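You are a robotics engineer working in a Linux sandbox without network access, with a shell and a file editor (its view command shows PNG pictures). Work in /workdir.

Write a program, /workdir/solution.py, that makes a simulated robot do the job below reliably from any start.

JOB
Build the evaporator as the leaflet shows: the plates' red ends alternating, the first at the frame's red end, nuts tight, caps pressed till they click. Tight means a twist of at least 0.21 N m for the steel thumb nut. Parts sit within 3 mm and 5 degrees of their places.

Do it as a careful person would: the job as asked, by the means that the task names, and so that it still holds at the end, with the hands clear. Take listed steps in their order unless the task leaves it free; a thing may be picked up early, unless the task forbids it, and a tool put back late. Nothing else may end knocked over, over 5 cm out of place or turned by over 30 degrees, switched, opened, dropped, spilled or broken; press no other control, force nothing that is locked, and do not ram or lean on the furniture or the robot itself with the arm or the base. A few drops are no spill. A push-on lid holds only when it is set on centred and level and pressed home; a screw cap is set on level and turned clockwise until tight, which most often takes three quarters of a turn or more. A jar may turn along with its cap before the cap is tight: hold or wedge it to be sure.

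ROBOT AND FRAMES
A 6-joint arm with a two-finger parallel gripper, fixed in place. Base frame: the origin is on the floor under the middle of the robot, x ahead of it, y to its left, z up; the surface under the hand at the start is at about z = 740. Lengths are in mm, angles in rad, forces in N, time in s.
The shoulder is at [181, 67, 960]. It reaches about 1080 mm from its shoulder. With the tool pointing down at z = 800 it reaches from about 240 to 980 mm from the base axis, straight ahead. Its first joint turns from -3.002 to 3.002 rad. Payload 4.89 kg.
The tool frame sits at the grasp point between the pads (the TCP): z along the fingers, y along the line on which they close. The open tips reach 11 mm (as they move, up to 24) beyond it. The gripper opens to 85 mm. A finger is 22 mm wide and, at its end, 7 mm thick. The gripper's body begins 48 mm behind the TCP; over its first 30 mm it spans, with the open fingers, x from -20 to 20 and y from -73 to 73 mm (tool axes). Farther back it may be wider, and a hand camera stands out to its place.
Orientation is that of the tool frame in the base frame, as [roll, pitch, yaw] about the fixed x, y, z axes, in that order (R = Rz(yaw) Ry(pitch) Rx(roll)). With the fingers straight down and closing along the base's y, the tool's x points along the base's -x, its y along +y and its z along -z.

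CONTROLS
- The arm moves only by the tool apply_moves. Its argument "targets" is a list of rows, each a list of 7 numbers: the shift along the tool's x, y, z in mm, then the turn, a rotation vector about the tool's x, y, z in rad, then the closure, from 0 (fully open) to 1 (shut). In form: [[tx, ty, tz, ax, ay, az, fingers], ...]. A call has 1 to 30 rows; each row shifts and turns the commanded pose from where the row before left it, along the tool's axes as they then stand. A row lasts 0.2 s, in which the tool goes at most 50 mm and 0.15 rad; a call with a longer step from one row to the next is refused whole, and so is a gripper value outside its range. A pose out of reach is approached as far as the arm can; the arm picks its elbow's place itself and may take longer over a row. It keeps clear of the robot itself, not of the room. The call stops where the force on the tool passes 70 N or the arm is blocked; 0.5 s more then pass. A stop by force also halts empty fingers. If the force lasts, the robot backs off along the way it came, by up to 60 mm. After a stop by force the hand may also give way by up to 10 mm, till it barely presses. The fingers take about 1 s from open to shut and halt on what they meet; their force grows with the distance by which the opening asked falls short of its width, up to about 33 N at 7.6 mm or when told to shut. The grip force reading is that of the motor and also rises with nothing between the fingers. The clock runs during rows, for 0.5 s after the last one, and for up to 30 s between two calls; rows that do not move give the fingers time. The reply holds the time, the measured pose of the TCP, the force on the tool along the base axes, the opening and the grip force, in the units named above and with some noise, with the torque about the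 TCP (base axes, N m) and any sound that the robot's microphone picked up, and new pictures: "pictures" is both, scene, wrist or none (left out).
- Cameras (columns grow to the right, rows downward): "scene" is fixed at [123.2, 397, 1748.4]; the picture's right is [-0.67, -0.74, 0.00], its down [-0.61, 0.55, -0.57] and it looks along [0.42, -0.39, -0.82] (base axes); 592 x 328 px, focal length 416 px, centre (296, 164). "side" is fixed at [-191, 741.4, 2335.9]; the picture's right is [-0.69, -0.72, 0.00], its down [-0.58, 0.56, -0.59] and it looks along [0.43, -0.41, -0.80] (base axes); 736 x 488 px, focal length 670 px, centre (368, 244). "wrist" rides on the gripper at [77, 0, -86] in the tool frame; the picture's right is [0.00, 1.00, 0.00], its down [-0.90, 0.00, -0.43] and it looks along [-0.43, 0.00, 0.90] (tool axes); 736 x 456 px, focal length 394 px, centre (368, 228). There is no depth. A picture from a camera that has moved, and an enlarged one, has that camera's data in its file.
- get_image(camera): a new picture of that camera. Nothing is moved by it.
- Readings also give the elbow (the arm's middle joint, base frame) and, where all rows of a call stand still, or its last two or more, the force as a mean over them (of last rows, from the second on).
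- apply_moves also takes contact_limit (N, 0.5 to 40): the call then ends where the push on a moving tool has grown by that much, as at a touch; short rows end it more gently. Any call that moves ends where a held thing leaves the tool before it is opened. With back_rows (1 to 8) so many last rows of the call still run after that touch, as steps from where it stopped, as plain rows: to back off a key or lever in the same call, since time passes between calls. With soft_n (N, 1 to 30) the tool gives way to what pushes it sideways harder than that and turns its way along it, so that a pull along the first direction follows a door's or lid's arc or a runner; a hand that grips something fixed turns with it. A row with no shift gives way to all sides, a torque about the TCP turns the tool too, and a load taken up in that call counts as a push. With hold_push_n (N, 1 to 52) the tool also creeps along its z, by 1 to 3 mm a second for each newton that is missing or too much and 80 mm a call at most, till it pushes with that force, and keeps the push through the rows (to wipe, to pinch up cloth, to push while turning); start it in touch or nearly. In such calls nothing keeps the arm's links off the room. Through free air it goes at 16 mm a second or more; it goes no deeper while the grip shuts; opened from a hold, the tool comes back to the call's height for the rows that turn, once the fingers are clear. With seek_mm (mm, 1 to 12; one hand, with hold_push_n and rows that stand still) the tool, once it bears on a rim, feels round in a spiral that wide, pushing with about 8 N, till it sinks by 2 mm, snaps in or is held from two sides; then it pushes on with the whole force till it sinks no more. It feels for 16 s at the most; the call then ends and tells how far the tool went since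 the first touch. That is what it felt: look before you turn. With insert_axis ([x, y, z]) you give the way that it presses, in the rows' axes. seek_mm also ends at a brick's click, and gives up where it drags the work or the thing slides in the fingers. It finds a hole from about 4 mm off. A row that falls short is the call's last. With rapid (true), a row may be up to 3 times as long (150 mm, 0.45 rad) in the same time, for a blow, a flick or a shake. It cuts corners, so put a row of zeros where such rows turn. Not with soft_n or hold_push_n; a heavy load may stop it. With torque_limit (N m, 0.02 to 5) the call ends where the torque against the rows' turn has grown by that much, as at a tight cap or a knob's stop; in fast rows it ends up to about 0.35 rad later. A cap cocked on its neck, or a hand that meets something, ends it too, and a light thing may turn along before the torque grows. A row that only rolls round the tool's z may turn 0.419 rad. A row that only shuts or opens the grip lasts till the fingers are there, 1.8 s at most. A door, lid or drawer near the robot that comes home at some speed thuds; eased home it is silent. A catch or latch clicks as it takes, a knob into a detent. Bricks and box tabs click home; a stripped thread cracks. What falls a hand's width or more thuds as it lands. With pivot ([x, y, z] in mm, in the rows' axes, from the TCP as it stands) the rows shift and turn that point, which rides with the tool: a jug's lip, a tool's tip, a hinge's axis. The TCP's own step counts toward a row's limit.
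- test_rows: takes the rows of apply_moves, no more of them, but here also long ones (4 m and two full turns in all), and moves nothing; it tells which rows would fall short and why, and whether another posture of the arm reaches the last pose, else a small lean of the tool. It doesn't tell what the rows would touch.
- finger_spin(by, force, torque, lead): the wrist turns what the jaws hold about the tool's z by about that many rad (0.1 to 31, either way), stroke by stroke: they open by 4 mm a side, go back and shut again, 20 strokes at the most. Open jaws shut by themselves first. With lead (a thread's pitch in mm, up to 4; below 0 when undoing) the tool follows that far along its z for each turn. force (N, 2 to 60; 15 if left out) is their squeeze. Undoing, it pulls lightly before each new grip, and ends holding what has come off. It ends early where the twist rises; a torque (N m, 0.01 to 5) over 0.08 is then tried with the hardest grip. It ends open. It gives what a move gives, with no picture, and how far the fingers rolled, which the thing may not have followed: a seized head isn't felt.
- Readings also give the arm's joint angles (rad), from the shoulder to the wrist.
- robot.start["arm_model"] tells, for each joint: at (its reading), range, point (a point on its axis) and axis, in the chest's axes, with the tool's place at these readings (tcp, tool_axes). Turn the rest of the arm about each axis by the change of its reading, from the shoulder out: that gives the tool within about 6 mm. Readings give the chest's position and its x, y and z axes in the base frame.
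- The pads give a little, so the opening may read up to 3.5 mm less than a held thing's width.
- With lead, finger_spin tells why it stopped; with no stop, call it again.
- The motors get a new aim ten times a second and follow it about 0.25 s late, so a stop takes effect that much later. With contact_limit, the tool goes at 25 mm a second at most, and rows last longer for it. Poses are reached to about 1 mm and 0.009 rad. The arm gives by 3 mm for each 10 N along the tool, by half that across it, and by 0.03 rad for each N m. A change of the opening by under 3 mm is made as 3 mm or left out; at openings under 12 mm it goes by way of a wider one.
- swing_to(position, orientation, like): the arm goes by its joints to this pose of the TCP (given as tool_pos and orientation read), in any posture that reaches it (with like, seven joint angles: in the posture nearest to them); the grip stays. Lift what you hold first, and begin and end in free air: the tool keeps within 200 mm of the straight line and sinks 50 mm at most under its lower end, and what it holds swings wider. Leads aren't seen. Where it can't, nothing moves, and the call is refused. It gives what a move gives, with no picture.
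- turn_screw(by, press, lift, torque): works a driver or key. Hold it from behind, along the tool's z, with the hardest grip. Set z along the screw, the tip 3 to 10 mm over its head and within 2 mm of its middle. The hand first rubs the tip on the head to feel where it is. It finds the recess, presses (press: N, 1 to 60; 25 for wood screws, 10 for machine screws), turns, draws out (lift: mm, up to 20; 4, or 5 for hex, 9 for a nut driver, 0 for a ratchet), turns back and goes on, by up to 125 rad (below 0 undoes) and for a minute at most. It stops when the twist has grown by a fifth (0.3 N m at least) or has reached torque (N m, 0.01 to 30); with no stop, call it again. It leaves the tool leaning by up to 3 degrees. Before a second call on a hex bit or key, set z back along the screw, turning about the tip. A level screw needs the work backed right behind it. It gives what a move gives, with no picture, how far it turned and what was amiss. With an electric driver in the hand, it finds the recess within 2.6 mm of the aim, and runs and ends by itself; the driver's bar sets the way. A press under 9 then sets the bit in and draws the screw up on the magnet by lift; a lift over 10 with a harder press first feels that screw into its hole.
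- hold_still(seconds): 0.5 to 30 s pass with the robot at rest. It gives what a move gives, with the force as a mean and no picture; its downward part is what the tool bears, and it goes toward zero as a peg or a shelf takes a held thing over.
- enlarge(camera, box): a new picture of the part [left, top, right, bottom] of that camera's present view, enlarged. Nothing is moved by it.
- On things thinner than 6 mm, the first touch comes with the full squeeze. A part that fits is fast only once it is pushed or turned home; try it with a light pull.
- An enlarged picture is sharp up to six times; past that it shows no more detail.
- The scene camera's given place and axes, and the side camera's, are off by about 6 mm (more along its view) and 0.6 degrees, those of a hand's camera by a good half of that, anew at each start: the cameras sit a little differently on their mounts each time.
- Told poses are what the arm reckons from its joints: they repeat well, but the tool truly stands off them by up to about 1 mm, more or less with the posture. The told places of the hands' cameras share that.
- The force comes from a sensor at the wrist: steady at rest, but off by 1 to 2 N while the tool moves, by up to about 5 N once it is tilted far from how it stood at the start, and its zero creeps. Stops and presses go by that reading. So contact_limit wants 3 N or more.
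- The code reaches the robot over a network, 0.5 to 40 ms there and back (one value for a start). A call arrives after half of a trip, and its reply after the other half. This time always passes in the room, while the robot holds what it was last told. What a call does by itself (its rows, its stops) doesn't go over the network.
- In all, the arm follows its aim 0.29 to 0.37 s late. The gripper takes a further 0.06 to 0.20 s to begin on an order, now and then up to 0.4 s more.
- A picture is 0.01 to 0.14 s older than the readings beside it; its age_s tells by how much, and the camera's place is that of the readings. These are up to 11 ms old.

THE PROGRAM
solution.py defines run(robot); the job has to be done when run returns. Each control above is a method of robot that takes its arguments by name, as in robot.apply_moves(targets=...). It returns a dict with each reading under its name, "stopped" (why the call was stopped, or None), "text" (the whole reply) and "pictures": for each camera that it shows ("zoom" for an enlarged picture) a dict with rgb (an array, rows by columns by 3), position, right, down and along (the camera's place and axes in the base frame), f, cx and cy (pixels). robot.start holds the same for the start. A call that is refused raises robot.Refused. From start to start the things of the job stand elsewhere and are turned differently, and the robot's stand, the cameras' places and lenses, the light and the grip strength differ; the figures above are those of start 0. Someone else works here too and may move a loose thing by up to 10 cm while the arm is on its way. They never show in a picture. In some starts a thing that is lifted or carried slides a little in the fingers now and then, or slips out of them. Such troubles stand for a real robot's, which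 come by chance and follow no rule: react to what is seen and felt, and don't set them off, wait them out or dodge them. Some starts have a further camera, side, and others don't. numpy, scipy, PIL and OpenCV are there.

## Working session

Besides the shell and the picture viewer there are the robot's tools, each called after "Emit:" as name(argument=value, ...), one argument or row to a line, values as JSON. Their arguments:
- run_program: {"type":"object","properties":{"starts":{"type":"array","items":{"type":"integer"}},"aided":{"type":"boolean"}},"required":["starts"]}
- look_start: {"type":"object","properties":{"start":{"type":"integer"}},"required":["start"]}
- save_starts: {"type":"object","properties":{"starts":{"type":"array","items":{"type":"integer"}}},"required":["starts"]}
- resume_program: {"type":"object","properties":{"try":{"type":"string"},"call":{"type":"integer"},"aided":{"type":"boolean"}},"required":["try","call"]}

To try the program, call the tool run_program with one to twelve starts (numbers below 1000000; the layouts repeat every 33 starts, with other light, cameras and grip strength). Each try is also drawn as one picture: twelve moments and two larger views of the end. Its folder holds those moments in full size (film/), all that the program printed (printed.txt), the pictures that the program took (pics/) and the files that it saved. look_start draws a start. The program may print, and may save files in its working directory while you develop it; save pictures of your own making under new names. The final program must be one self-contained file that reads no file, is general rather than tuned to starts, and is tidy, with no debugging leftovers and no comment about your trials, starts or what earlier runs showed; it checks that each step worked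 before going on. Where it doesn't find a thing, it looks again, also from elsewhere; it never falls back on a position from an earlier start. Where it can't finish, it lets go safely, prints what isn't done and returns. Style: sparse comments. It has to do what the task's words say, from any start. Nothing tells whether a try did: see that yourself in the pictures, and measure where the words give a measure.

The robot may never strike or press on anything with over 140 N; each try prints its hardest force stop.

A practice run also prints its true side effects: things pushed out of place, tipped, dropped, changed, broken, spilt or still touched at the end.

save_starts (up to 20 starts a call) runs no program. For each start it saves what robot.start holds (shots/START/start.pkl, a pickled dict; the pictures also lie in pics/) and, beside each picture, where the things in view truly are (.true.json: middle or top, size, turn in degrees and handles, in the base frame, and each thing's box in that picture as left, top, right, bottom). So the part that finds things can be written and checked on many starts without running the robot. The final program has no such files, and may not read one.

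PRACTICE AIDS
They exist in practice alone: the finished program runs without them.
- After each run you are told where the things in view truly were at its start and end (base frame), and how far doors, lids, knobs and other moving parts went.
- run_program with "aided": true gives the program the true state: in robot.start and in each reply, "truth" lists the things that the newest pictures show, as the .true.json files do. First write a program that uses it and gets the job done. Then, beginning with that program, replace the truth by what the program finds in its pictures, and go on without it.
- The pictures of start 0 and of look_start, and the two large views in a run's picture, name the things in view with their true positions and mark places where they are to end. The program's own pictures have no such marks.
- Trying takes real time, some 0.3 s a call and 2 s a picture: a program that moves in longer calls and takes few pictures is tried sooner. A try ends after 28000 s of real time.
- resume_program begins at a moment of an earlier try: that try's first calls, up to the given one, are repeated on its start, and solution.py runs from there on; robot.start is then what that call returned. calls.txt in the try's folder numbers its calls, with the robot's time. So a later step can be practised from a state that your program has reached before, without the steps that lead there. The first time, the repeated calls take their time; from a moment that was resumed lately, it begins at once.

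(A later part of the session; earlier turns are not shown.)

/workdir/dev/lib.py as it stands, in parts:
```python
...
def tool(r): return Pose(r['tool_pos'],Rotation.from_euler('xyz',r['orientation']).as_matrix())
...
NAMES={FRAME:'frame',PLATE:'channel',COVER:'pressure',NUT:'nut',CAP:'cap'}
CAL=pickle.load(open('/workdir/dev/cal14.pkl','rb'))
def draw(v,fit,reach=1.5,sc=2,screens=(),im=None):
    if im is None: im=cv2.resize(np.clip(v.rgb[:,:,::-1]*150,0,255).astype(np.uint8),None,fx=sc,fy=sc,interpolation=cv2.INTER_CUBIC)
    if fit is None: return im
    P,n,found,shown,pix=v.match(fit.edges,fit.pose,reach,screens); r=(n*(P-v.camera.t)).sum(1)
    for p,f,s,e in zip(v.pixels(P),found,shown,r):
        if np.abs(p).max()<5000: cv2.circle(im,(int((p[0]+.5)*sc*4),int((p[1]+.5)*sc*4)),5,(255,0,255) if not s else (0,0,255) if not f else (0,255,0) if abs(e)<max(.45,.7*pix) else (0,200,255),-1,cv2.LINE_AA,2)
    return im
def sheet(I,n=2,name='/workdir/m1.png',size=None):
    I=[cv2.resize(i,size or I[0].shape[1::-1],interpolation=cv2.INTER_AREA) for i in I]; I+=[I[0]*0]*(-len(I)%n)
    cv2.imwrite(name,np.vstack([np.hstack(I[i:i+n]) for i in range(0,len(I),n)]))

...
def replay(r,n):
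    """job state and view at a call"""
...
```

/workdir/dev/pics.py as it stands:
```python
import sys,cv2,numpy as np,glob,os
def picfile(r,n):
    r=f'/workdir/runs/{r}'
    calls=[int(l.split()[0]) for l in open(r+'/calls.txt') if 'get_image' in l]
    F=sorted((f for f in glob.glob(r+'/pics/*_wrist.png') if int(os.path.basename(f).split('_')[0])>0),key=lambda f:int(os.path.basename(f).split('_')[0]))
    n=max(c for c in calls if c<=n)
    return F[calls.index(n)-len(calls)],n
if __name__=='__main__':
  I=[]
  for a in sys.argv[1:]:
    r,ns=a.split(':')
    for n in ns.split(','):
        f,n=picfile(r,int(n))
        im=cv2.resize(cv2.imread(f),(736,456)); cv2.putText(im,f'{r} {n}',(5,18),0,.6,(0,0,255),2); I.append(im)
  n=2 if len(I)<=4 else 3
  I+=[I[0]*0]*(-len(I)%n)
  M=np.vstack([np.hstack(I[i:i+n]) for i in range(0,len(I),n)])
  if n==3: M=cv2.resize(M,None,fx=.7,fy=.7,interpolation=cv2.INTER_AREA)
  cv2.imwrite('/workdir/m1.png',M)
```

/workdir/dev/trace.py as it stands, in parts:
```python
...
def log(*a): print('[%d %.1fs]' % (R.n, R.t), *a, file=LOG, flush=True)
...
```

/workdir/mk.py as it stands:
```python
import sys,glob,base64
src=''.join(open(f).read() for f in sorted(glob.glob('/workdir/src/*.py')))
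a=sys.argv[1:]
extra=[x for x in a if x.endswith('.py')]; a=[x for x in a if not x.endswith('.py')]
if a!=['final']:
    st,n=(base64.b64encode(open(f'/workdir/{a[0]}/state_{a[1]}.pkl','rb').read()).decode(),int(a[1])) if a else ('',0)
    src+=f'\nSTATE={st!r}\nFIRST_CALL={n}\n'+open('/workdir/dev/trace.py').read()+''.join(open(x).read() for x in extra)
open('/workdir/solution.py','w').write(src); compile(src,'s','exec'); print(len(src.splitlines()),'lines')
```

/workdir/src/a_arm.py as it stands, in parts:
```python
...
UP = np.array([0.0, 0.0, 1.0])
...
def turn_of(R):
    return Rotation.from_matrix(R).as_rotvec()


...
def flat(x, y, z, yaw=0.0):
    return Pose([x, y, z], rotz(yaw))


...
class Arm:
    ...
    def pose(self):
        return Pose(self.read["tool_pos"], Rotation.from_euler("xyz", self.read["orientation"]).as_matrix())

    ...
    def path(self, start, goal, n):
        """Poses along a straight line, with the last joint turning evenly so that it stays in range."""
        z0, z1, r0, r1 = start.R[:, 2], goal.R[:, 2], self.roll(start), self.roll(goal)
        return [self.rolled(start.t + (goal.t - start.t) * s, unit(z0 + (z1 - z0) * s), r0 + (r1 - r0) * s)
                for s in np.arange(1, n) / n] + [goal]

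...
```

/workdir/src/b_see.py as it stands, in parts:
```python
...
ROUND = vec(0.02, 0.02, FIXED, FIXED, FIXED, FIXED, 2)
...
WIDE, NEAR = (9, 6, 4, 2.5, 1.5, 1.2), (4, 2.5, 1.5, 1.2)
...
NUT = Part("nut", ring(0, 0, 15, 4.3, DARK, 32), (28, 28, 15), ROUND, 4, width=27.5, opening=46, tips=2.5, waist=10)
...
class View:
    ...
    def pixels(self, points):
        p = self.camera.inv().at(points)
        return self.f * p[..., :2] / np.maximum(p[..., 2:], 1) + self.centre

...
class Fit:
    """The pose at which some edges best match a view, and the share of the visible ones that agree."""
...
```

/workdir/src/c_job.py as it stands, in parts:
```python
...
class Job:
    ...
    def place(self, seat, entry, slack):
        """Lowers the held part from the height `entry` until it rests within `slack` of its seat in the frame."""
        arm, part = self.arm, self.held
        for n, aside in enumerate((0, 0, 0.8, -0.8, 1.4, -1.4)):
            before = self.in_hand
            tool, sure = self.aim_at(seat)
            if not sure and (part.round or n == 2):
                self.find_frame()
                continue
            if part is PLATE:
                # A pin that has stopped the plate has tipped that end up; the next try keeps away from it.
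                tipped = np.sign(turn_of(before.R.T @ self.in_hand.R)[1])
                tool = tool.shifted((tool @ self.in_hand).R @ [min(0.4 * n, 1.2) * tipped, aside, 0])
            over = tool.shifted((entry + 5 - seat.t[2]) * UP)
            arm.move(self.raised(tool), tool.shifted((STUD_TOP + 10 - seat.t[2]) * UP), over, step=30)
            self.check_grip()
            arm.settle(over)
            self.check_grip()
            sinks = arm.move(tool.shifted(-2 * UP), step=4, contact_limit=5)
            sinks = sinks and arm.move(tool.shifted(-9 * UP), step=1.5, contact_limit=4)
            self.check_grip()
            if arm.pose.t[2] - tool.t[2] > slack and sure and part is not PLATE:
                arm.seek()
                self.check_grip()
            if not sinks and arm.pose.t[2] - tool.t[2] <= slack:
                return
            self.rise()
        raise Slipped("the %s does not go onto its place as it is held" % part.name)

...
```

```bash
cd /workdir; cat > dev/show.sh <<'E'
#!/bin/bash
awk -v a=$2 -v b=$3 '{n=substr($1,2)+0} n>=a&&n<=b' /workdir/runs/$1/log.txt | sed 's/stopped in row \([0-9]*\): the force on the tool.*{/r\1 {/' | cut -c1-${4:-170}; echo
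E
chmod +x dev/show.sh; dev/show.sh 027_start25 88 105;  dev/show.sh 027_start58 180 197; dev/show.sh 027_start38 132 148; dev/show.sh 027_start39 236 249
```

```text
[88 119.5s]    held True share 0.96 n 117 firm 21 z 753.2 moved [-0.69, 0.16, -0.03] [ 0.2 -0.1 -0.3] gap 56.1
[89 121.3s]  take -> True share 0.96 n 117 firm 21 z 753.2 gap 56.1 lean 0.01 roll 0.73
[91 123.1s]    held True share 0.96 n 115 firm 20 z 852.6 moved [0.08, -0.02, -0.1] [-0.5 -0.2  0. ] gap 56.1
[91 123.1s]    frame False share 0.83 n 5 firm 0 z 740.0 off [0.33, -0.46, 0.0] moved [0.0, 0.0] 0.0
[91 123.1s]    for [0.0, 0.0]
[94 128.0s]    ! {'contact_limit': 5} [475.5, -537.4, 826.7] F [0.2, -0.4, -0.2] gap 56.1 r4 {}
[97 130.3s]    held True share 0.96 n 115 firm 21 z 853.0 moved [-0.02, 0.02, -0.18] [ 0.6 -0.2  0. ] gap 56.1
[97 130.3s]    frame True share 0.86 n 76 firm 9 z 740.3 off [0.03, -0.15, 0.31] moved [0.0, 0.0] 0.0
[97 130.3s]    for [0.06, 0.14]
[102 138.2s]    ! {'contact_limit': 5} [476.3, -537.7, 791.5] F [-0.7, 0.4, 0.9] gap 56.1 r14 {}
[102 138.2s]  placed: over by [ 0.8 -0.2  3.1] F [-0.7  0.4  0.9]
[105 141.2s]    frame True share 0.84 n 127 firm 30 z 740.4 off [0.05, -0.07, 0.35] moved [-0.0, 0.09] 0.0
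[105 141.2s]  seated True share 0.98 n 182 firm 58 z 771.1 [ 0.1  0.2 -0.9] r[ 0.1 -0.7  0.1]
[105 141.2s] STEP plate 4
[105 141.2s]  take channel plate [ 627.4 -298.4  753.7] y-129.0 tilt0.0

[184 248.9s]    ! {'contact_limit': 5} [476.6, -537.4, 826.3] F [0.7, 0.0, -0.7] gap 56.1 r5 {}
[187 251.2s]    held True share 0.98 n 96 firm 14 z 852.1 moved [-0.05, 0.01, 0.05] [0.2 0.1 0. ] gap 56.1
[187 251.2s]    frame True share 0.85 n 39 firm 8 z 740.0 off [0.14, -0.12, 0.04] moved [0.0, 0.0] -0.0
[187 251.2s]    for [0.0, 0.0]
[194 260.2s]    ! {'contact_limit': 5} [475.6, -537.8, 806.9] F [-0.5, -0.2, 1.1] gap 56.1 r10 {}
[194 260.2s]  placed: over by [-1.  -0.4  2. ] F [-0.5 -0.2  1.1]
[197 263.0s]    frame True share 0.82 n 121 firm 26 z 740.3 off [0.14, 0.03, 0.32] moved [-0.13, 0.05] 0.01
[197 263.0s]  seated True share 0.97 n 181 firm 54 z 788.1 [0.5 0.1 0.1] r[ 0.3 -0.  -0.4]
[197 263.0s] STEP plate 8
[197 263.0s]  take channel plate [ 325.4 -756.2  754.4] y-136.9 tilt0.0

[138 195.7s]    ! {'contact_limit': 5} [463.1, -546.2, 827.1] F [-0.6, 0.2, -0.7] gap 56.1 r4 {}
[141 198.0s]    held True share 0.95 n 105 firm 18 z 852.5 moved [0.08, 0.0, 0.06] [ 0.  0. -0.] gap 56.1
[141 198.0s]    frame True share 0.86 n 75 firm 9 z 740.7 off [0.11, 0.91, 0.67] moved [0.0, 0.0] -0.0
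[141 198.0s]    for [-0.79, -0.45]
[145 204.5s]    ! {'contact_limit': 5} [463.5, -546.0, 799.2] F [0.0, 0.4, -0.4] gap 56.1 r12 {}
[145 204.5s]  placed: over by [ 0.7 -0.3  2.5] F [ 0.   0.4 -0.4]
[148 207.2s]    frame True share 0.84 n 127 firm 28 z 740.4 off [0.14, 0.85, 0.37] moved [-0.76, -0.4] -0.01
[148 207.2s]  seated True share 0.97 n 181 firm 56 z 778.7 [ 0.9  0.2 -1.3] r[ 0.2 -0.8  0. ]
[148 207.2s] STEP plate 6
[148 207.2s]  take channel plate [ 261.  -689.3  754.3] y-136.4 tilt0.0

[236 322.4s]    held True share 1.00 n 102 firm 24 z 740.3 moved [1.07, -0.08, -0.45] [-0.1 -0.2 -0.3] gap 12.2
[237 324.3s]  take -> True share 1.00 n 102 firm 24 z 740.3 gap 12.2 lean 0.01 roll 1.18
[239 325.7s]    held True share 0.99 n 101 firm 24 z 849.7 moved [0.02, -0.02, 0.07] [-0.1 -0.  -0. ] gap 12.2
[239 325.7s]    frame True share 0.62 n 15 firm 5 z 740.2 off [0.85, 0.44, 0.19] moved [0.0, 0.0] -0.0
[239 325.7s]    for [-0.4, -0.08]
[242 330.5s]    ! {'contact_limit': 5} [499.3, -437.5, 852.6] F [-0.3, -0.5, -5.4] gap 12.2 r4 {}
[243 334.2s]    ! {'hold_push_n': 8, 'seek_mm': 4} [499.7, -438.0, 828.0] F [0.3, -1.0, -2.4] gap 12.2 stopped in row 2: it sank and bears again, or is held from t {}
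[243 334.2s]  placed: over by [ 1.  -0.1 -0.1] F [ 0.6 -0.4 -2. ]
[246 336.6s]    frame True share 0.96 n 116 firm 24 z 796.1 off [-0.05, -0.23, 0.12] moved [0.0, 0.0] -0.0
[246 336.6s]  seated True share 0.99 n 120 firm 26 z 796.3 [0.4 0.2 0.3] r[-0.1 -0.4 -0.1]
[249 340.5s] END
```

```bash
cd /workdir && python - <<'E'
p='src/c_job.py'; s=open(p).read()
def rep(a,b):
    global s
    assert s.count(a)==1,(s.count(a),a); s=s.replace(a,b)
rep("tipped = np.sign(turn_of(before.R.T @ self.in_hand.R)[1])","tipped = np.clip(turn_of(before.R.T @ self.in_hand.R)[1] / 0.03, -1, 1)")
open(p,'w').write(s)
E
python mk.py
```

```text
1516 lines
```

Emit:
run_program(
  starts=[40,41,42,43,44,45,46,47,48,49,50,51],
)

```text
start 40: the program ran to its end; ended at 718 s after 473 calls; force stops 0; side effects: none; picture: runs/028_start40/film.png
truly, at the start (base frame, mm): evaporator frame middle [494.0, -548.0, 780.0], turned -144.0 degrees; channel plate middle [545.0, -215.0, 756.0], turned -137.0 degrees; channel plate middle [132.0, -601.0, 756.0], turned -133.0 degrees; channel plate middle [601.0, -277.0, 756.0], turned -138.0 degrees; channel plate middle [194.0, -656.0, 756.0], turned -134.0 degrees; channel plate middle [656.0, -338.0, 756.0], turned -137.0 degrees; channel plate middle [256.0, -712.0, 756.0], turned -133.0 degrees; channel plate middle [711.0, -400.0, 756.0], turned -138.0 degrees; channel plate middle [318.0, -767.0, 756.0], turned -134.0 degrees; blue pressure plate middle [362.0, -402.0, 756.0], turned -131.0 degrees; steel thumb nut middle [676.0, -129.0, 748.0], turned -71.0 degrees; steel thumb nut middle [803.0, -170.0, 748.0], turned -79.0 degrees; steel thumb nut middle [712.0, -176.0, 748.0], turned -142.0 degrees;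 steel thumb nut middle [861.0, -298.0, 748.0], turned 146.0 degrees; yellow port cap middle [-7.0, -739.0, 749.0], turned 140.0 degrees; yellow port cap middle [77.0, -847.0, 749.0], turned -122.0 degrees
truly, at the end (base frame, mm): evaporator frame middle [494.0, -548.0, 780.0], turned -143.0 degrees; channel plate middle [494.0, -548.0, 766.0], turned -143.0 degrees; channel plate middle [493.0, -548.0, 770.0], turned 37.0 degrees; channel plate middle [494.0, -548.0, 774.0], turned -144.0 degrees; channel plate middle [494.0, -548.0, 778.0], turned 37.0 degrees; channel plate middle [494.0, -548.0, 782.0], turned -143.0 degrees; channel plate middle [494.0, -548.0, 786.0], turned 37.0 degrees; channel plate middle [494.0, -548.0, 790.0], turned -144.0 degrees; channel plate middle [494.0, -548.0, 794.0], turned 36.0 degrees; blue pressure plate middle [493.0, -548.0, 812.0], turned -143.0 degrees; steel thumb nut middle [493.0, -491.0, 810.0], turned 173.0 degrees; steel thumb nut middle [803.0, -170.0, 748.0], turned -79.0 degrees; steel thumb nut middle [495.0, -604.0, 810.0], turned 112.0 degrees; steel thumb nut middle [861.0, -298.0, 748.0], turned 146.0 degrees; yellow port cap middle [-7.0, -739.0, 749.0], turned 140.0 degrees; yellow port cap middle [77.0, -847.0, 749.0], turned -122.0 degrees
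Stopped: no nut could be picked up. Not done: nut 3, nut 4, tightening the nuts, cap 1, cap 2, cap 3, cap 4.
473 aims2@157 aims2@205 miss press@218 search press@218+2 seek@247 miss nut@382 search nut@382+4 miss nut@388 search nut@388+4 miss nut@394 search nut@394+4 miss nut@400 search nut@400+4 miss nut@406 search nut@406+4 miss nut@412 search nut@412+4 miss nut@418 search nut@418+4 miss nut@424 search nut@424+4 miss nut@430 search nut@430+2 miss nut@434 search nut@434+4 miss nut@440 search nut@440+4 miss nut@446 search nut@446+4 miss nut@452 search nut@452+4 miss nut@458 search nut@458+4 miss nut@464 search nut@464+4 miss nut@470

start 41: the program ran to its end; ended at 1285 s after 858 calls; force stops 0; side effects: none; picture: runs/028_start41/film.png
truly, at the start (base frame, mm): evaporator frame middle [544.0, -544.0, 780.0], turned -126.0 degrees; channel plate middle [588.0, -216.0, 756.0], turned -125.0 degrees; channel plate middle [199.0, -561.0, 756.0], turned -138.0 degrees; channel plate middle [655.0, -265.0, 756.0], turned -126.0 degrees; channel plate middle [256.0, -621.0, 756.0], turned -139.0 degrees; channel plate middle [722.0, -314.0, 756.0], turned -125.0 degrees; channel plate middle [313.0, -682.0, 756.0], turned -138.0 degrees; channel plate middle [789.0, -363.0, 756.0], turned -126.0 degrees; channel plate middle [370.0, -742.0, 756.0], turned -139.0 degrees; blue pressure plate middle [441.0, -422.0, 756.0], turned -131.0 degrees; steel thumb nut middle [821.0, -110.0, 748.0], turned 134.0 degrees; steel thumb nut middle [721.0, -88.0, 748.0], turned -144.0 degrees; steel thumb nut middle [875.0, -228.0, 748.0], turned 171.0 degrees; steel thumb nut middle [844.0, -503.0, 748.0], turned -69.0 degrees; yellow port cap middle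 [208.0, -771.0, 749.0], turned 80.0 degrees; yellow port cap middle [90.0, -790.0, 749.0], turned -138.0 degrees
truly, at the end (base frame, mm): evaporator frame middle [544.0, -544.0, 780.0], turned -126.0 degrees; channel plate middle [544.0, -544.0, 766.0], turned -126.0 degrees; channel plate middle [544.0, -544.0, 769.0], turned 54.0 degrees; channel plate middle [544.0, -544.0, 773.0], turned -126.0 degrees; channel plate middle [543.0, -544.0, 777.0], turned 54.0 degrees; channel plate middle [543.0, -545.0, 785.0], turned 54.0 degrees; channel plate middle [544.0, -544.0, 781.0], turned -126.0 degrees; channel plate middle [543.0, -545.0, 793.0], turned 54.0 degrees; channel plate middle [544.0, -544.0, 789.0], turned -126.0 degrees; blue pressure plate middle [544.0, -545.0, 811.0], turned -126.0 degrees; steel thumb nut middle [561.0, -598.0, 808.0], turned 97.0 degrees; steel thumb nut middle [526.0, -490.0, 808.0], turned -170.0 degrees; steel thumb nut middle [487.0, -544.0, 808.0], turned 125.0 degrees; steel thumb nut middle [600.0, -544.0, 808.0], turned 115.0 degrees; yellow port cap middle [492.0, -593.0, 820.0], turned 123.0 degrees; yellow port cap middle [514.0, -609.0, 820.0], turned -74.0 degrees
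The evaporator is built.
858

start 42: the program ran to its end; ended at 1326 s after 892 calls; force stops 0; side effects: none; picture: runs/028_start42/film.png
truly, at the start (base frame, mm): evaporator frame middle [632.0, -413.0, 780.0], turned -127.0 degrees; channel plate middle [685.0, -61.0, 756.0], turned -141.0 degrees; channel plate middle [272.0, -449.0, 756.0], turned -135.0 degrees; channel plate middle [736.0, -127.0, 756.0], turned -142.0 degrees; channel plate middle [332.0, -506.0, 756.0], turned -136.0 degrees; channel plate middle [787.0, -192.0, 756.0], turned -141.0 degrees; channel plate middle [392.0, -564.0, 756.0], turned -135.0 degrees; channel plate middle [838.0, -258.0, 756.0], turned -142.0 degrees; channel plate middle [452.0, -621.0, 756.0], turned -136.0 degrees; blue pressure plate middle [512.0, -285.0, 756.0], turned -142.0 degrees; steel thumb nut middle [902.0, 57.0, 748.0], turned 140.0 degrees; steel thumb nut middle [829.0, 48.0, 748.0], turned -8.0 degrees; steel thumb nut middle [909.0, -12.0, 748.0], turned -46.0 degrees; steel thumb nut middle [890.0, -101.0, 748.0], turned 3.0 degrees; yellow port cap middle [155.0, -578.0, 749.0], turned -64.0 degrees; yellow port cap middle [255.0, -675.0, 749.0], turned -131.0 degrees
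truly, at the end (base frame, mm): evaporator frame middle [631.0, -413.0, 780.0], turned -128.0 degrees; channel plate middle [632.0, -413.0, 773.0], turned -127.0 degrees; channel plate middle [631.0, -413.0, 766.0], turned -127.0 degrees; channel plate middle [631.0, -413.0, 781.0], turned -128.0 degrees; channel plate middle [631.0, -413.0, 769.0], turned 53.0 degrees; channel plate middle [631.0, -414.0, 789.0], turned -128.0 degrees; channel plate middle [631.0, -413.0, 777.0], turned 52.0 degrees; channel plate middle [631.0, -412.0, 793.0], turned 52.0 degrees; channel plate middle [631.0, -413.0, 785.0], turned 52.0 degrees; blue pressure plate middle [632.0, -413.0, 810.0], turned 52.0 degrees; steel thumb nut middle [575.0, -411.0, 808.0], turned 27.0 degrees; steel thumb nut middle [615.0, -359.0, 808.0], turned -45.0 degrees; steel thumb nut middle [688.0, -415.0, 808.0], turned -139.0 degrees; steel thumb nut middle [648.0, -467.0, 808.0], turned -35.0 degrees; yellow port cap middle [579.0, -459.0, 820.0], turned -22.0 degrees; yellow port cap middle [600.0, -476.0, 820.0], turned -78.0 degrees
The evaporator is built.
892

start 43: the program ran to its end; ended at 1315 s after 881 calls; force stops 0; side effects: none; picture: runs/028_start43/film.png
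truly, at the start (base frame, mm): evaporator frame middle [600.0, -439.0, 780.0], turned -133.0 degrees; channel plate middle [639.0, -124.0, 756.0], turned -124.0 degrees; channel plate middle [239.0, -492.0, 756.0], turned -135.0 degrees; channel plate middle [706.0, -173.0, 756.0], turned -125.0 degrees; channel plate middle [299.0, -550.0, 756.0], turned -136.0 degrees; channel plate middle [773.0, -222.0, 756.0], turned -124.0 degrees; channel plate middle [359.0, -608.0, 756.0], turned -135.0 degrees; channel plate middle [841.0, -270.0, 756.0], turned -125.0 degrees; channel plate middle [418.0, -665.0, 756.0], turned -136.0 degrees; blue pressure plate middle [448.0, -263.0, 756.0], turned -135.0 degrees; steel thumb nut middle [715.0, 8.0, 748.0], turned -151.0 degrees; steel thumb nut middle [810.0, 26.0, 748.0], turned 119.0 degrees; steel thumb nut middle [892.0, -29.0, 748.0], turned -172.0 degrees; steel thumb nut middle [1006.0, -123.0, 748.0], turned 107.0 degrees; yellow port cap middle [233.0, -694.0, 749.0], turned -144.0 degrees; yellow port cap middle [124.0, -572.0, 749.0], turned 52.0 degrees
truly, at the end (base frame, mm): evaporator frame middle [600.0, -439.0, 780.0], turned -133.0 degrees; channel plate middle [600.0, -440.0, 769.0], turned 47.0 degrees; channel plate middle [600.0, -440.0, 766.0], turned -133.0 degrees; channel plate middle [600.0, -440.0, 776.0], turned 47.0 degrees; channel plate middle [600.0, -440.0, 773.0], turned -133.0 degrees; channel plate middle [600.0, -440.0, 784.0], turned 47.0 degrees; channel plate middle [600.0, -440.0, 780.0], turned -133.0 degrees; channel plate middle [600.0, -440.0, 792.0], turned 47.0 degrees; channel plate middle [600.0, -440.0, 788.0], turned -133.0 degrees; blue pressure plate middle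 [600.0, -440.0, 810.0], turned -133.0 degrees; steel thumb nut middle [590.0, -384.0, 808.0], turned 175.0 degrees; steel thumb nut middle [611.0, -495.0, 808.0], turned 76.0 degrees; steel thumb nut middle [544.0, -432.0, 808.0], turned -23.0 degrees; steel thumb nut middle [656.0, -447.0, 808.0], turned -73.0 degrees; yellow port cap middle [563.0, -500.0, 820.0], turned -88.0 degrees; yellow port cap middle [543.0, -481.0, 820.0], turned 89.0 degrees
The evaporator is built.
881 aims2@100 seek@806 seek@832 seek@873

start 44: the program ran to its end; ended at 1338 s after 897 calls; force stops 0; side effects: none; picture: runs/028_start44/film.png
truly, at the start (base frame, mm): evaporator frame middle [536.0, -534.0, 780.0], turned -122.0 degrees; channel plate middle [576.0, -245.0, 756.0], turned -122.0 degrees; channel plate middle [227.0, -598.0, 756.0], turned -133.0 degrees; channel plate middle [645.0, -291.0, 756.0], turned -123.0 degrees; channel plate middle [289.0, -654.0, 756.0], turned -134.0 degrees; channel plate middle [714.0, -337.0, 756.0], turned -122.0 degrees; channel plate middle [350.0, -710.0, 756.0], turned -133.0 degrees; channel plate middle [784.0, -383.0, 756.0], turned -123.0 degrees; channel plate middle [411.0, -766.0, 756.0], turned -134.0 degrees; blue pressure plate middle [398.0, -423.0, 756.0], turned -146.0 degrees; steel thumb nut middle [799.0, -78.0, 748.0], turned 84.0 degrees; steel thumb nut middle [792.0, -170.0, 748.0], turned 123.0 degrees; steel thumb nut middle [934.0, -303.0, 748.0], turned -104.0 degrees; steel thumb nut middle [999.0, -291.0, 748.0], turned 136.0 degrees; yellow port cap middle [250.0, -859.0, 749.0], turned 67.0 degrees; yellow port cap middle [236.0, -799.0, 749.0], turned -4.0 degrees
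truly, at the end (base frame, mm): evaporator frame middle [536.0, -534.0, 780.0], turned -122.0 degrees; channel plate middle [536.0, -534.0, 766.0], turned -122.0 degrees; channel plate middle [536.0, -534.0, 769.0], turned 58.0 degrees; channel plate middle [536.0, -534.0, 773.0], turned -122.0 degrees; channel plate middle [536.0, -535.0, 776.0], turned 58.0 degrees; channel plate middle [535.0, -534.0, 780.0], turned -122.0 degrees; channel plate middle [536.0, -535.0, 784.0], turned 58.0 degrees; channel plate middle [536.0, -534.0, 788.0], turned -122.0 degrees; channel plate middle [535.0, -534.0, 792.0], turned 58.0 degrees; blue pressure plate middle [536.0, -534.0, 810.0], turned -122.0 degrees; steel thumb nut middle [515.0, -482.0, 808.0], turned 53.0 degrees; steel thumb nut middle [558.0, -586.0, 808.0], turned 100.0 degrees; steel thumb nut middle [480.0, -537.0, 808.0], turned 55.0 degrees; steel thumb nut middle [593.0, -530.0, 808.0], turned 96.0 degrees; yellow port cap middle [561.0, -469.0, 820.0], turned 135.0 degrees; yellow port cap middle [510.0, -600.0, 820.0], turned 64.0 degrees
The evaporator is built.
897 seek@827

start 45: the program ran to its end; ended at 1460 s after 949 calls; force stops 0; side effects: none; picture: runs/028_start45/film.png
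truly, at the start (base frame, mm): evaporator frame middle [592.0, -582.0, 780.0], turned -133.0 degrees; channel plate middle [663.0, -319.0, 756.0], turned -130.0 degrees; channel plate middle [272.0, -674.0, 756.0], turned -125.0 degrees; channel plate middle [725.0, -374.0, 756.0], turned -131.0 degrees; channel plate middle [341.0, -720.0, 756.0], turned -126.0 degrees; channel plate middle [787.0, -429.0, 756.0], turned -130.0 degrees; channel plate middle [410.0, -766.0, 756.0], turned -125.0 degrees; channel plate middle [849.0, -484.0, 756.0], turned -131.0 degrees; channel plate middle [479.0, -812.0, 756.0], turned -126.0 degrees; blue pressure plate middle [482.0, -494.0, 756.0], turned -137.0 degrees; steel thumb nut middle [905.0, -269.0, 748.0], turned 80.0 degrees; steel thumb nut middle [815.0, -143.0, 748.0], turned 41.0 degrees; steel thumb nut middle [862.0, -305.0, 748.0], turned 77.0 degrees; steel thumb nut middle [1026.0, -415.0, 748.0], turned -51.0 degrees; yellow port cap middle [176.0, -864.0, 749.0], turned 44.0 degrees; yellow port cap middle [330.0, -875.0, 749.0], turned -148.0 degrees
truly, at the end (base frame, mm): evaporator frame middle [592.0, -582.0, 780.0], turned -133.0 degrees; channel plate middle [592.0, -582.0, 766.0], turned -133.0 degrees; channel plate middle [592.0, -582.0, 769.0], turned 47.0 degrees; channel plate middle [591.0, -582.0, 773.0], turned -133.0 degrees; channel plate middle [592.0, -582.0, 777.0], turned 47.0 degrees; channel plate middle [593.0, -581.0, 785.0], turned 47.0 degrees; channel plate middle [593.0, -581.0, 781.0], turned -133.0 degrees; channel plate middle [592.0, -581.0, 792.0], turned 47.0 degrees; channel plate middle [593.0, -581.0, 788.0], turned -133.0 degrees; blue pressure plate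 middle [592.0, -581.0, 810.0], turned -133.0 degrees; steel thumb nut middle [536.0, -574.0, 808.0], turned -45.0 degrees; steel thumb nut middle [581.0, -526.0, 808.0], turned 17.0 degrees; steel thumb nut middle [603.0, -637.0, 808.0], turned -7.0 degrees; steel thumb nut middle [648.0, -589.0, 808.0], turned -151.0 degrees; yellow port cap middle [535.0, -622.0, 820.0], turned 71.0 degrees; yellow port cap middle [630.0, -522.0, 820.0], turned -101.0 degrees
The evaporator is built.
949 aims2@74 aims2@105 miss nut@309 miss nut@376 slip nut@387 search nut@390+2 standup nut@407 slip nut@457 search nut@460+2 standup nut@475 miss lying@570 miss lying@572 slip nut@583 search nut@586+2

start 46: the program ran to its end; ended at 1159 s after 814 calls; force stops 0; side effects: none; picture: runs/028_start46/film.png
truly, at the start (base frame, mm): evaporator frame middle [560.0, -392.0, 780.0], turned -135.0 degrees; channel plate middle [611.0, -97.0, 756.0], turned -134.0 degrees; channel plate middle [191.0, -444.0, 756.0], turned -133.0 degrees; channel plate middle [669.0, -156.0, 756.0], turned -135.0 degrees; channel plate middle [253.0, -499.0, 756.0], turned -134.0 degrees; channel plate middle [728.0, -215.0, 756.0], turned -134.0 degrees; channel plate middle [315.0, -554.0, 756.0], turned -133.0 degrees; channel plate middle [786.0, -274.0, 756.0], turned -135.0 degrees; channel plate middle [377.0, -609.0, 756.0], turned -134.0 degrees; blue pressure plate middle [407.0, -298.0, 756.0], turned -138.0 degrees; steel thumb nut middle [697.0, 40.0, 748.0], turned -9.0 degrees; steel thumb nut middle [728.0, -11.0, 748.0], turned -44.0 degrees; steel thumb nut middle [871.0, -158.0, 748.0], turned -118.0 degrees; steel thumb nut middle [899.0, -346.0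, 748.0], turned 45.0 degrees; yellow port cap middle [140.0, -605.0, 749.0], turned 85.0 degrees; yellow port cap middle [273.0, -745.0, 749.0], turned -29.0 degrees
truly, at the end (base frame, mm): evaporator frame middle [560.0, -392.0, 780.0], turned -135.0 degrees; channel plate middle [560.0, -392.0, 773.0], turned -135.0 degrees; channel plate middle [559.0, -392.0, 766.0], turned -135.0 degrees; channel plate middle [560.0, -392.0, 781.0], turned -135.0 degrees; channel plate middle [560.0, -392.0, 769.0], turned 45.0 degrees; channel plate middle [560.0, -392.0, 789.0], turned -135.0 degrees; channel plate middle [560.0, -392.0, 777.0], turned 45.0 degrees; channel plate middle [560.0, -392.0, 793.0], turned 45.0 degrees; channel plate middle [560.0, -392.0, 785.0], turned 45.0 degrees; blue pressure plate middle [559.0, -392.0, 811.0], turned -135.0 degrees; steel thumb nut middle [551.0, -336.0, 808.0], turned -52.0 degrees; steel thumb nut middle [570.0, -448.0, 808.0], turned -80.0 degrees; steel thumb nut middle [504.0, -383.0, 808.0], turned -153.0 degrees; steel thumb nut middle [616.0, -401.0, 808.0], turned 29.0 degrees; yellow port cap middle [501.0, -432.0, 820.0], turned 121.0 degrees; yellow port cap middle [520.0, -451.0, 820.0], turned 17.0 degrees
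The evaporator is built.
814 seek@328 seek@734

start 47: the program ran to its end; ended at 1399 s after 930 calls; force stops 0; side effects: none; picture: runs/028_start47/film.png
truly, at the start (base frame, mm): evaporator frame middle [446.0, -520.0, 780.0], turned -147.0 degrees; channel plate middle [484.0, -201.0, 756.0], turned -135.0 degrees; channel plate middle [97.0, -527.0, 756.0], turned -136.0 degrees; channel plate middle [542.0, -261.0, 756.0], turned -136.0 degrees; channel plate middle [156.0, -586.0, 756.0], turned -137.0 degrees; channel plate middle [599.0, -322.0, 756.0], turned -135.0 degrees; channel plate middle [214.0, -645.0, 756.0], turned -136.0 degrees; channel plate middle [656.0, -382.0, 756.0], turned -136.0 degrees; channel plate middle [273.0, -704.0, 756.0], turned -137.0 degrees; blue pressure plate middle [304.0, -400.0, 756.0], turned -118.0 degrees; steel thumb nut middle [605.0, -44.0, 748.0], turned -158.0 degrees; steel thumb nut middle [730.0, -236.0, 748.0], turned -6.0 degrees; steel thumb nut middle [688.0, -148.0, 748.0], turned 180.0 degrees; steel thumb nut middle [810.0, -123.0, 748.0], turned -11.0 degrees; yellow port cap middle [96.0, -733.0, 749.0], turned -71.0 degrees; yellow port cap middle [106.0, -828.0, 749.0], turned -115.0 degrees
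truly, at the end (base frame, mm): evaporator frame middle [446.0, -520.0, 780.0], turned -147.0 degrees; channel plate middle [446.0, -521.0, 766.0], turned -147.0 degrees; channel plate middle [446.0, -520.0, 769.0], turned 33.0 degrees; channel plate middle [446.0, -521.0, 773.0], turned -147.0 degrees; channel plate middle [446.0, -521.0, 776.0], turned 33.0 degrees; channel plate middle [446.0, -521.0, 780.0], turned -147.0 degrees; channel plate middle [446.0, -520.0, 784.0], turned 33.0 degrees; channel plate middle [446.0, -521.0, 788.0], turned -147.0 degrees; channel plate middle [446.0, -521.0, 792.0], turned 33.0 degrees; blue pressure plate middle [446.0, -521.0, 810.0], turned -147.0 degrees; steel thumb nut middle [449.0, -464.0, 808.0], turned 157.0 degrees; steel thumb nut middle [394.0, -500.0, 808.0], turned 158.0 degrees; steel thumb nut middle [444.0, -577.0, 808.0], turned 133.0 degrees; steel thumb nut middle [499.0, -541.0, 808.0], turned 148.0 degrees; yellow port cap middle [381.0, -547.0, 820.0], turned -57.0 degrees; yellow port cap middle [496.0, -472.0, 820.0], turned -64.0 degrees
The evaporator is built.
930 slip chann@88 search chann@91+2 aims2@219

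start 48: the program ran to its end; ended at 1253 s after 876 calls; force stops 0; side effects: none; picture: runs/028_start48/film.png
truly, at the start (base frame, mm): evaporator frame middle [566.0, -420.0, 780.0], turned -134.0 degrees; channel plate middle [661.0, -82.0, 756.0], turned -144.0 degrees; channel plate middle [266.0, -481.0, 756.0], turned -146.0 degrees; channel plate middle [707.0, -151.0, 756.0], turned -145.0 degrees; channel plate middle [313.0, -549.0, 756.0], turned -147.0 degrees; channel plate middle [754.0, -219.0, 756.0], turned -144.0 degrees; channel plate middle [360.0, -618.0, 756.0], turned -146.0 degrees; channel plate middle [801.0, -288.0, 756.0], turned -145.0 degrees; channel plate middle [407.0, -686.0, 756.0], turned -147.0 degrees; blue pressure plate middle [455.0, -325.0, 756.0], turned -138.0 degrees; steel thumb nut middle [939.0, -38.0, 748.0], turned -22.0 degrees; steel thumb nut middle [848.0, -19.0, 748.0], turned -137.0 degrees; steel thumb nut middle [886.0, -59.0, 748.0], turned -56.0 degrees; steel thumb nut middle [923.0, -403.0, 748.0], turned -135.0 degrees; yellow port cap middle [93.0, -633.0, 749.0], turned 151.0 degrees; yellow port cap middle [214.0, -738.0, 749.0], turned 131.0 degrees
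truly, at the end (base frame, mm): evaporator frame middle [566.0, -420.0, 780.0], turned -134.0 degrees; channel plate middle [566.0, -421.0, 773.0], turned -134.0 degrees; channel plate middle [566.0, -419.0, 766.0], turned -134.0 degrees; channel plate middle [566.0, -420.0, 777.0], turned 46.0 degrees; channel plate middle [566.0, -420.0, 769.0], turned 46.0 degrees; channel plate middle [566.0, -420.0, 784.0], turned 46.0 degrees; channel plate middle [566.0, -420.0, 781.0], turned -134.0 degrees; channel plate middle [566.0, -420.0, 792.0], turned 46.0 degrees; channel plate middle [566.0, -420.0, 788.0], turned -134.0 degrees; blue pressure plate middle [566.0, -420.0, 810.0], turned -134.0 degrees; steel thumb nut middle [510.0, -412.0, 808.0], turned -175.0 degrees; steel thumb nut middle [556.0, -364.0, 808.0], turned -170.0 degrees; steel thumb nut middle [576.0, -475.0, 808.0], turned -97.0 degrees; steel thumb nut middle [622.0, -428.0, 808.0], turned 139.0 degrees; yellow port cap middle [509.0, -460.0, 820.0], turned -172.0 degrees; yellow port cap middle [528.0, -479.0, 820.0], turned -44.0 degrees
The evaporator is built.
876 slip press@221 search press@224+2 slip cap@797 search cap@800+2

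start 49: the program ran to its end; ended at 1390 s after 842 calls; force stops 0; side effects: none; picture: runs/028_start49/film.png
truly, at the start (base frame, mm): evaporator frame middle [627.0, -545.0, 780.0], turned -130.0 degrees; channel plate middle [651.0, -219.0, 756.0], turned -134.0 degrees; channel plate middle [284.0, -615.0, 756.0], turned -128.0 degrees; channel plate middle [709.0, -278.0, 756.0], turned -134.0 degrees; channel plate middle [350.0, -666.0, 756.0], turned -129.0 degrees; channel plate middle [768.0, -337.0, 756.0], turned -134.0 degrees; channel plate middle [416.0, -716.0, 756.0], turned -128.0 degrees; channel plate middle [827.0, -395.0, 756.0], turned -134.0 degrees; channel plate middle [482.0, -767.0, 756.0], turned -129.0 degrees; blue pressure plate middle [485.0, -454.0, 756.0], turned -141.0 degrees; steel thumb nut middle [826.0, -184.0, 748.0], turned -92.0 degrees; steel thumb nut middle [883.0, -128.0, 748.0], turned -8.0 degrees; steel thumb nut middle [901.0, -242.0, 748.0], turned -37.0 degrees; steel thumb nut middle [955.0, -202.0, 748.0], turned -110.0 degrees; yellow port cap middle [213.0, -909.0, 749.0], turned 143.0 degrees; yellow port cap middle [273.0, -899.0, 749.0], turned 144.0 degrees
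truly, at the end (base frame, mm): evaporator frame middle [627.0, -544.0, 780.0], turned -130.0 degrees; channel plate middle [627.0, -545.0, 766.0], turned -130.0 degrees; channel plate middle [626.0, -545.0, 769.0], turned 50.0 degrees; channel plate middle [627.0, -545.0, 773.0], turned -130.0 degrees; channel plate middle [627.0, -545.0, 777.0], turned 50.0 degrees; channel plate middle [626.0, -545.0, 781.0], turned -130.0 degrees; channel plate middle [627.0, -545.0, 785.0], turned 50.0 degrees; channel plate middle [626.0, -545.0, 789.0], turned -130.0 degrees; channel plate middle [626.0, -545.0, 793.0], turned 50.0 degrees; blue pressure plate middle [627.0, -544.0, 811.0], turned -130.0 degrees; steel thumb nut middle [613.0, -490.0, 808.0], turned -124.0 degrees; steel thumb nut middle [641.0, -599.0, 808.0], turned -52.0 degrees; steel thumb nut middle [570.0, -540.0, 808.0], turned -66.0 degrees; steel thumb nut middle [683.0, -549.0, 808.0], turned -140.0 degrees; yellow port cap middle [661.0, -483.0, 820.0], turned -155.0 degrees; yellow port cap middle [682.0, -500.0, 820.0], turned -176.0 degrees
The evaporator is built.
842 seek@254 seek@834

start 50: the program ran to its end; ended at 1261 s after 829 calls; force stops 1, the hardest at 70 N; side effects: none; picture: runs/028_start50/film.png
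truly, at the start (base frame, mm): evaporator frame middle [550.0, -548.0, 780.0], turned -138.0 degrees; channel plate middle [586.0, -193.0, 756.0], turned -137.0 degrees; channel plate middle [224.0, -598.0, 756.0], turned -132.0 degrees; channel plate middle [641.0, -255.0, 756.0], turned -138.0 degrees; channel plate middle [287.0, -652.0, 756.0], turned -133.0 degrees; channel plate middle [696.0, -317.0, 756.0], turned -137.0 degrees; channel plate middle [349.0, -707.0, 756.0], turned -132.0 degrees; channel plate middle [751.0, -379.0, 756.0], turned -138.0 degrees; channel plate middle [412.0, -761.0, 756.0], turned -133.0 degrees; blue pressure plate middle [419.0, -428.0, 756.0], turned -139.0 degrees; steel thumb nut middle [747.0, -152.0, 748.0], turned 0.0 degrees; steel thumb nut middle [774.0, -73.0, 748.0], turned 140.0 degrees; steel thumb nut middle [799.0, -182.0, 748.0], turned -133.0 degrees; steel thumb nut middle [864.0, -429.0, 748.0], turned 166.0 degrees; yellow port cap middle [137.0, -706.0, 749.0], turned 115.0 degrees; yellow port cap middle [90.0, -786.0, 749.0], turned -68.0 degrees
truly, at the end (base frame, mm): evaporator frame middle [550.0, -548.0, 780.0], turned -138.0 degrees; channel plate middle [550.0, -547.0, 766.0], turned -138.0 degrees; channel plate middle [550.0, -548.0, 770.0], turned 42.0 degrees; channel plate middle [550.0, -549.0, 774.0], turned -138.0 degrees; channel plate middle [549.0, -548.0, 778.0], turned 42.0 degrees; channel plate middle [550.0, -548.0, 782.0], turned -138.0 degrees; channel plate middle [560.0, -581.0, 781.0], turned 42.0 degrees; channel plate middle [586.0, -193.0, 756.0], turned 43.0 degrees; channel plate middle [529.0, -525.0, 781.0], turned 42.0 degrees; blue pressure plate middle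 [419.0, -428.0, 756.0], turned -139.0 degrees; steel thumb nut middle [747.0, -152.0, 748.0], turned 0.0 degrees; steel thumb nut middle [774.0, -73.0, 748.0], turned 140.0 degrees; steel thumb nut middle [799.0, -182.0, 748.0], turned -133.0 degrees; steel thumb nut middle [864.0, -429.0, 748.0], turned 166.0 degrees; yellow port cap middle [137.0, -706.0, 749.0], turned 115.0 degrees; yellow port cap middle [90.0, -786.0, 749.0], turned -68.0 degrees
Stopped: the channel plate could not be put in its place. Not done: plate 6, plate 7, plate 8, the pressure plate, nut 1, nut 2, nut 3, nut 4, tightening the nuts, cap 1, cap 2, cap 3, cap 4.
829 aims4@77 aims3@110 aims2@144 aims2@171 slip chann@209 seated False@219 search chann@219+27 slip chann@293 seated False@303 search chann@303+29 search chann@396+21 search chann@488+27 slip chann@530 seated False@540 search chann@540+29 search chann@635+21 search chann@733+27

start 51: the program did not end by itself; ended at 38 s after 31 calls; force stops 0; side effects: none; picture: runs/028_start51/film.png
truly, at the start (base frame, mm): evaporator frame middle [545.0, -624.0, 780.0], turned -148.0 degrees; channel plate middle [600.0, -292.0, 756.0], turned -136.0 degrees; channel plate middle [219.0, -651.0, 756.0], turned -136.0 degrees; channel plate middle [656.0, -353.0, 756.0], turned -137.0 degrees; channel plate middle [278.0, -709.0, 756.0], turned -137.0 degrees; channel plate middle [712.0, -415.0, 756.0], turned -136.0 degrees; channel plate middle [337.0, -768.0, 756.0], turned -136.0 degrees; channel plate middle [768.0, -476.0, 756.0], turned -137.0 degrees; channel plate middle [395.0, -827.0, 756.0], turned -137.0 degrees; blue pressure plate middle [430.0, -470.0, 756.0], turned -133.0 degrees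; steel thumb nut middle [859.0, -293.0, 748.0], turned 109.0 degrees; steel thumb nut middle [761.0, -159.0, 748.0], turned 37.0 degrees; steel thumb nut middle [794.0, -302.0, 748.0], turned -36.0 degrees; steel thumb nut middle [973.0, -370.0, 748.0], turned -160.0 degrees; yellow port cap middle [125.0, -837.0, 749.0], turned 57.0 degrees; yellow port cap middle [166.0, -812.0, 749.0], turned -76.0 degrees
truly, at the end (base frame, mm): evaporator frame middle [545.0, -624.0, 780.0], turned -148.0 degrees; channel plate middle [600.0, -292.0, 756.0], turned -136.0 degrees; channel plate middle [219.0, -651.0, 756.0], turned -136.0 degrees; channel plate middle [656.0, -353.0, 756.0], turned -137.0 degrees; channel plate middle [278.0, -709.0, 756.0], turned -137.0 degrees; channel plate middle [712.0, -415.0, 756.0], turned -136.0 degrees; channel plate middle [337.0, -768.0, 756.0], turned -136.0 degrees; channel plate middle [768.0, -476.0, 756.0], turned -137.0 degrees; channel plate middle [395.0, -827.0, 756.0], turned -137.0 degrees; blue pressure plate middle [430.0, -470.0, 756.0], turned -133.0 degrees; steel thumb nut middle [859.0, -293.0, 748.0], turned 109.0 degrees; steel thumb nut middle [761.0, -159.0, 748.0], turned 37.0 degrees; steel thumb nut middle [794.0, -302.0, 748.0], turned -36.0 degrees; steel thumb nut middle [973.0, -370.0, 748.0], turned -160.0 degrees; yellow port cap middle [125.0, -837.0, 749.0], turned 57.0 degrees; yellow port cap middle [166.0, -812.0, 749.0], turned -76.0 degrees
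```

```bash
cd /workdir; ls runs/028_start51; cat runs/028_start51/printed.txt | tail; cut -c1-200 runs/028_start51/log.txt | tail -8; tail -3 runs/028_start51/calls.txt; echo; dev/show.sh 028_start40 378 402 200
```

```text
calls.txt
film
film.png
log.txt
pics
printed.txt
solution.py
state_0.pkl
[0 0.0s] STEP finding the parts
29 36.3 s get_image
30 37.6 s apply_moves
31 37.7 s get_image

[379 580.1s]    stroke [0.0, 0.0] to 1.90 [0.01] F 3.1
[380 581.4s] STEP nut 3
[380 581.4s]  take nut [ 804.9 -169.9  740. ] y0.0 tilt0.0
[382 586.1s]  take -> False share 0.31 n 10 firm 2 z 740.0 gap 45.7 lean 0.00 roll -0.01
[386 591.2s] SEARCHED nut 4 [('nut', '[ 804.6 -169.3  740. ] y0.0 tilt0.0'), ('nut', '[ 862.7 -297.8  740. ] y-0.0 tilt0.0')]
[386 591.2s]  take nut [ 804.6 -169.3  740. ] y0.0 tilt0.0
[388 594.9s]  take -> False share 0.25 n 8 firm 1 z 740.0 gap 46.4 lean 0.00 roll -0.01
[392 599.9s] SEARCHED nut 4 [('nut', '[ 804.6 -169.3  740. ] y-0.0 tilt0.0'), ('nut', '[ 862.8 -297.9  740. ] y0.0 tilt0.0')]
[392 599.9s]  take nut [ 804.6 -169.3  740. ] y-0.0 tilt0.0
[394 603.5s]  take -> False share 0.31 n 10 firm 2 z 740.0 gap 46.4 lean 0.00 roll -0.01
[398 608.6s] SEARCHED nut 4 [('nut', '[ 804.4 -169.2  740. ] y-0.0 tilt0.0'), ('nut', '[ 862.6 -297.7  740. ] y-0.0 tilt0.0')]
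[398 608.6s]  take nut [ 804.4 -169.2  740. ] y-0.0 tilt0.0
[400 612.2s]  take -> False share 0.31 n 10 firm 2 z 740.0 gap 46.4 lean 0.00 roll -0.01
```

```bash
cd /workdir && cat > dev/t1.py <<'E'
import sys; sys.path.insert(0,'/workdir/dev')
from lib import *
I=[]
for n in (382,388):
    j,v=replay('028_start40',n); p=flat(804.6,-169.3,740)
    f=Fit(NUT.edges,p,v,ROUND,NEAR); print(f.share,f.count,f.pose.t)
    im=draw(v,None,sc=1); I.append(im)
    im=draw(v,f,sc=6); uv=(v.pixels(p.t+15*UP)*6).astype(int); I.append(im[uv[1]-228:uv[1]+228,uv[0]-368:uv[0]+368])
sheet(I,2)
E
python dev/t1.py; ls runs/028_start51/pics | tr '\n' ' '
```

```text
0.3125 10 [ 804.53 -169.62  740.  ]
0.34375 11 [ 804.61 -169.36  740.  ]
000_scene.json 000_scene.png 000_side.json 000_side.png 000_wrist.json 000_wrist.png 003_wrist.json 003_wrist.png 006_wrist.json 006_wrist.png 008_wrist.json 008_wrist.png 010_wrist.json 010_wrist.png 013_wrist.json 013_wrist.png 015_wrist.json 015_wrist.png 017_wrist.json 017_wrist.png 020_wrist.json 020_wrist.png 022_wrist.json 022_wrist.png 024_wrist.json 024_wrist.png 027_wrist.json 027_wrist.png 029_wrist.json 029_wrist.png 031_wrist.json 031_wrist.png 034_wrist.json 034_wrist.png 036_wrist.json 036_wrist.png 
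```

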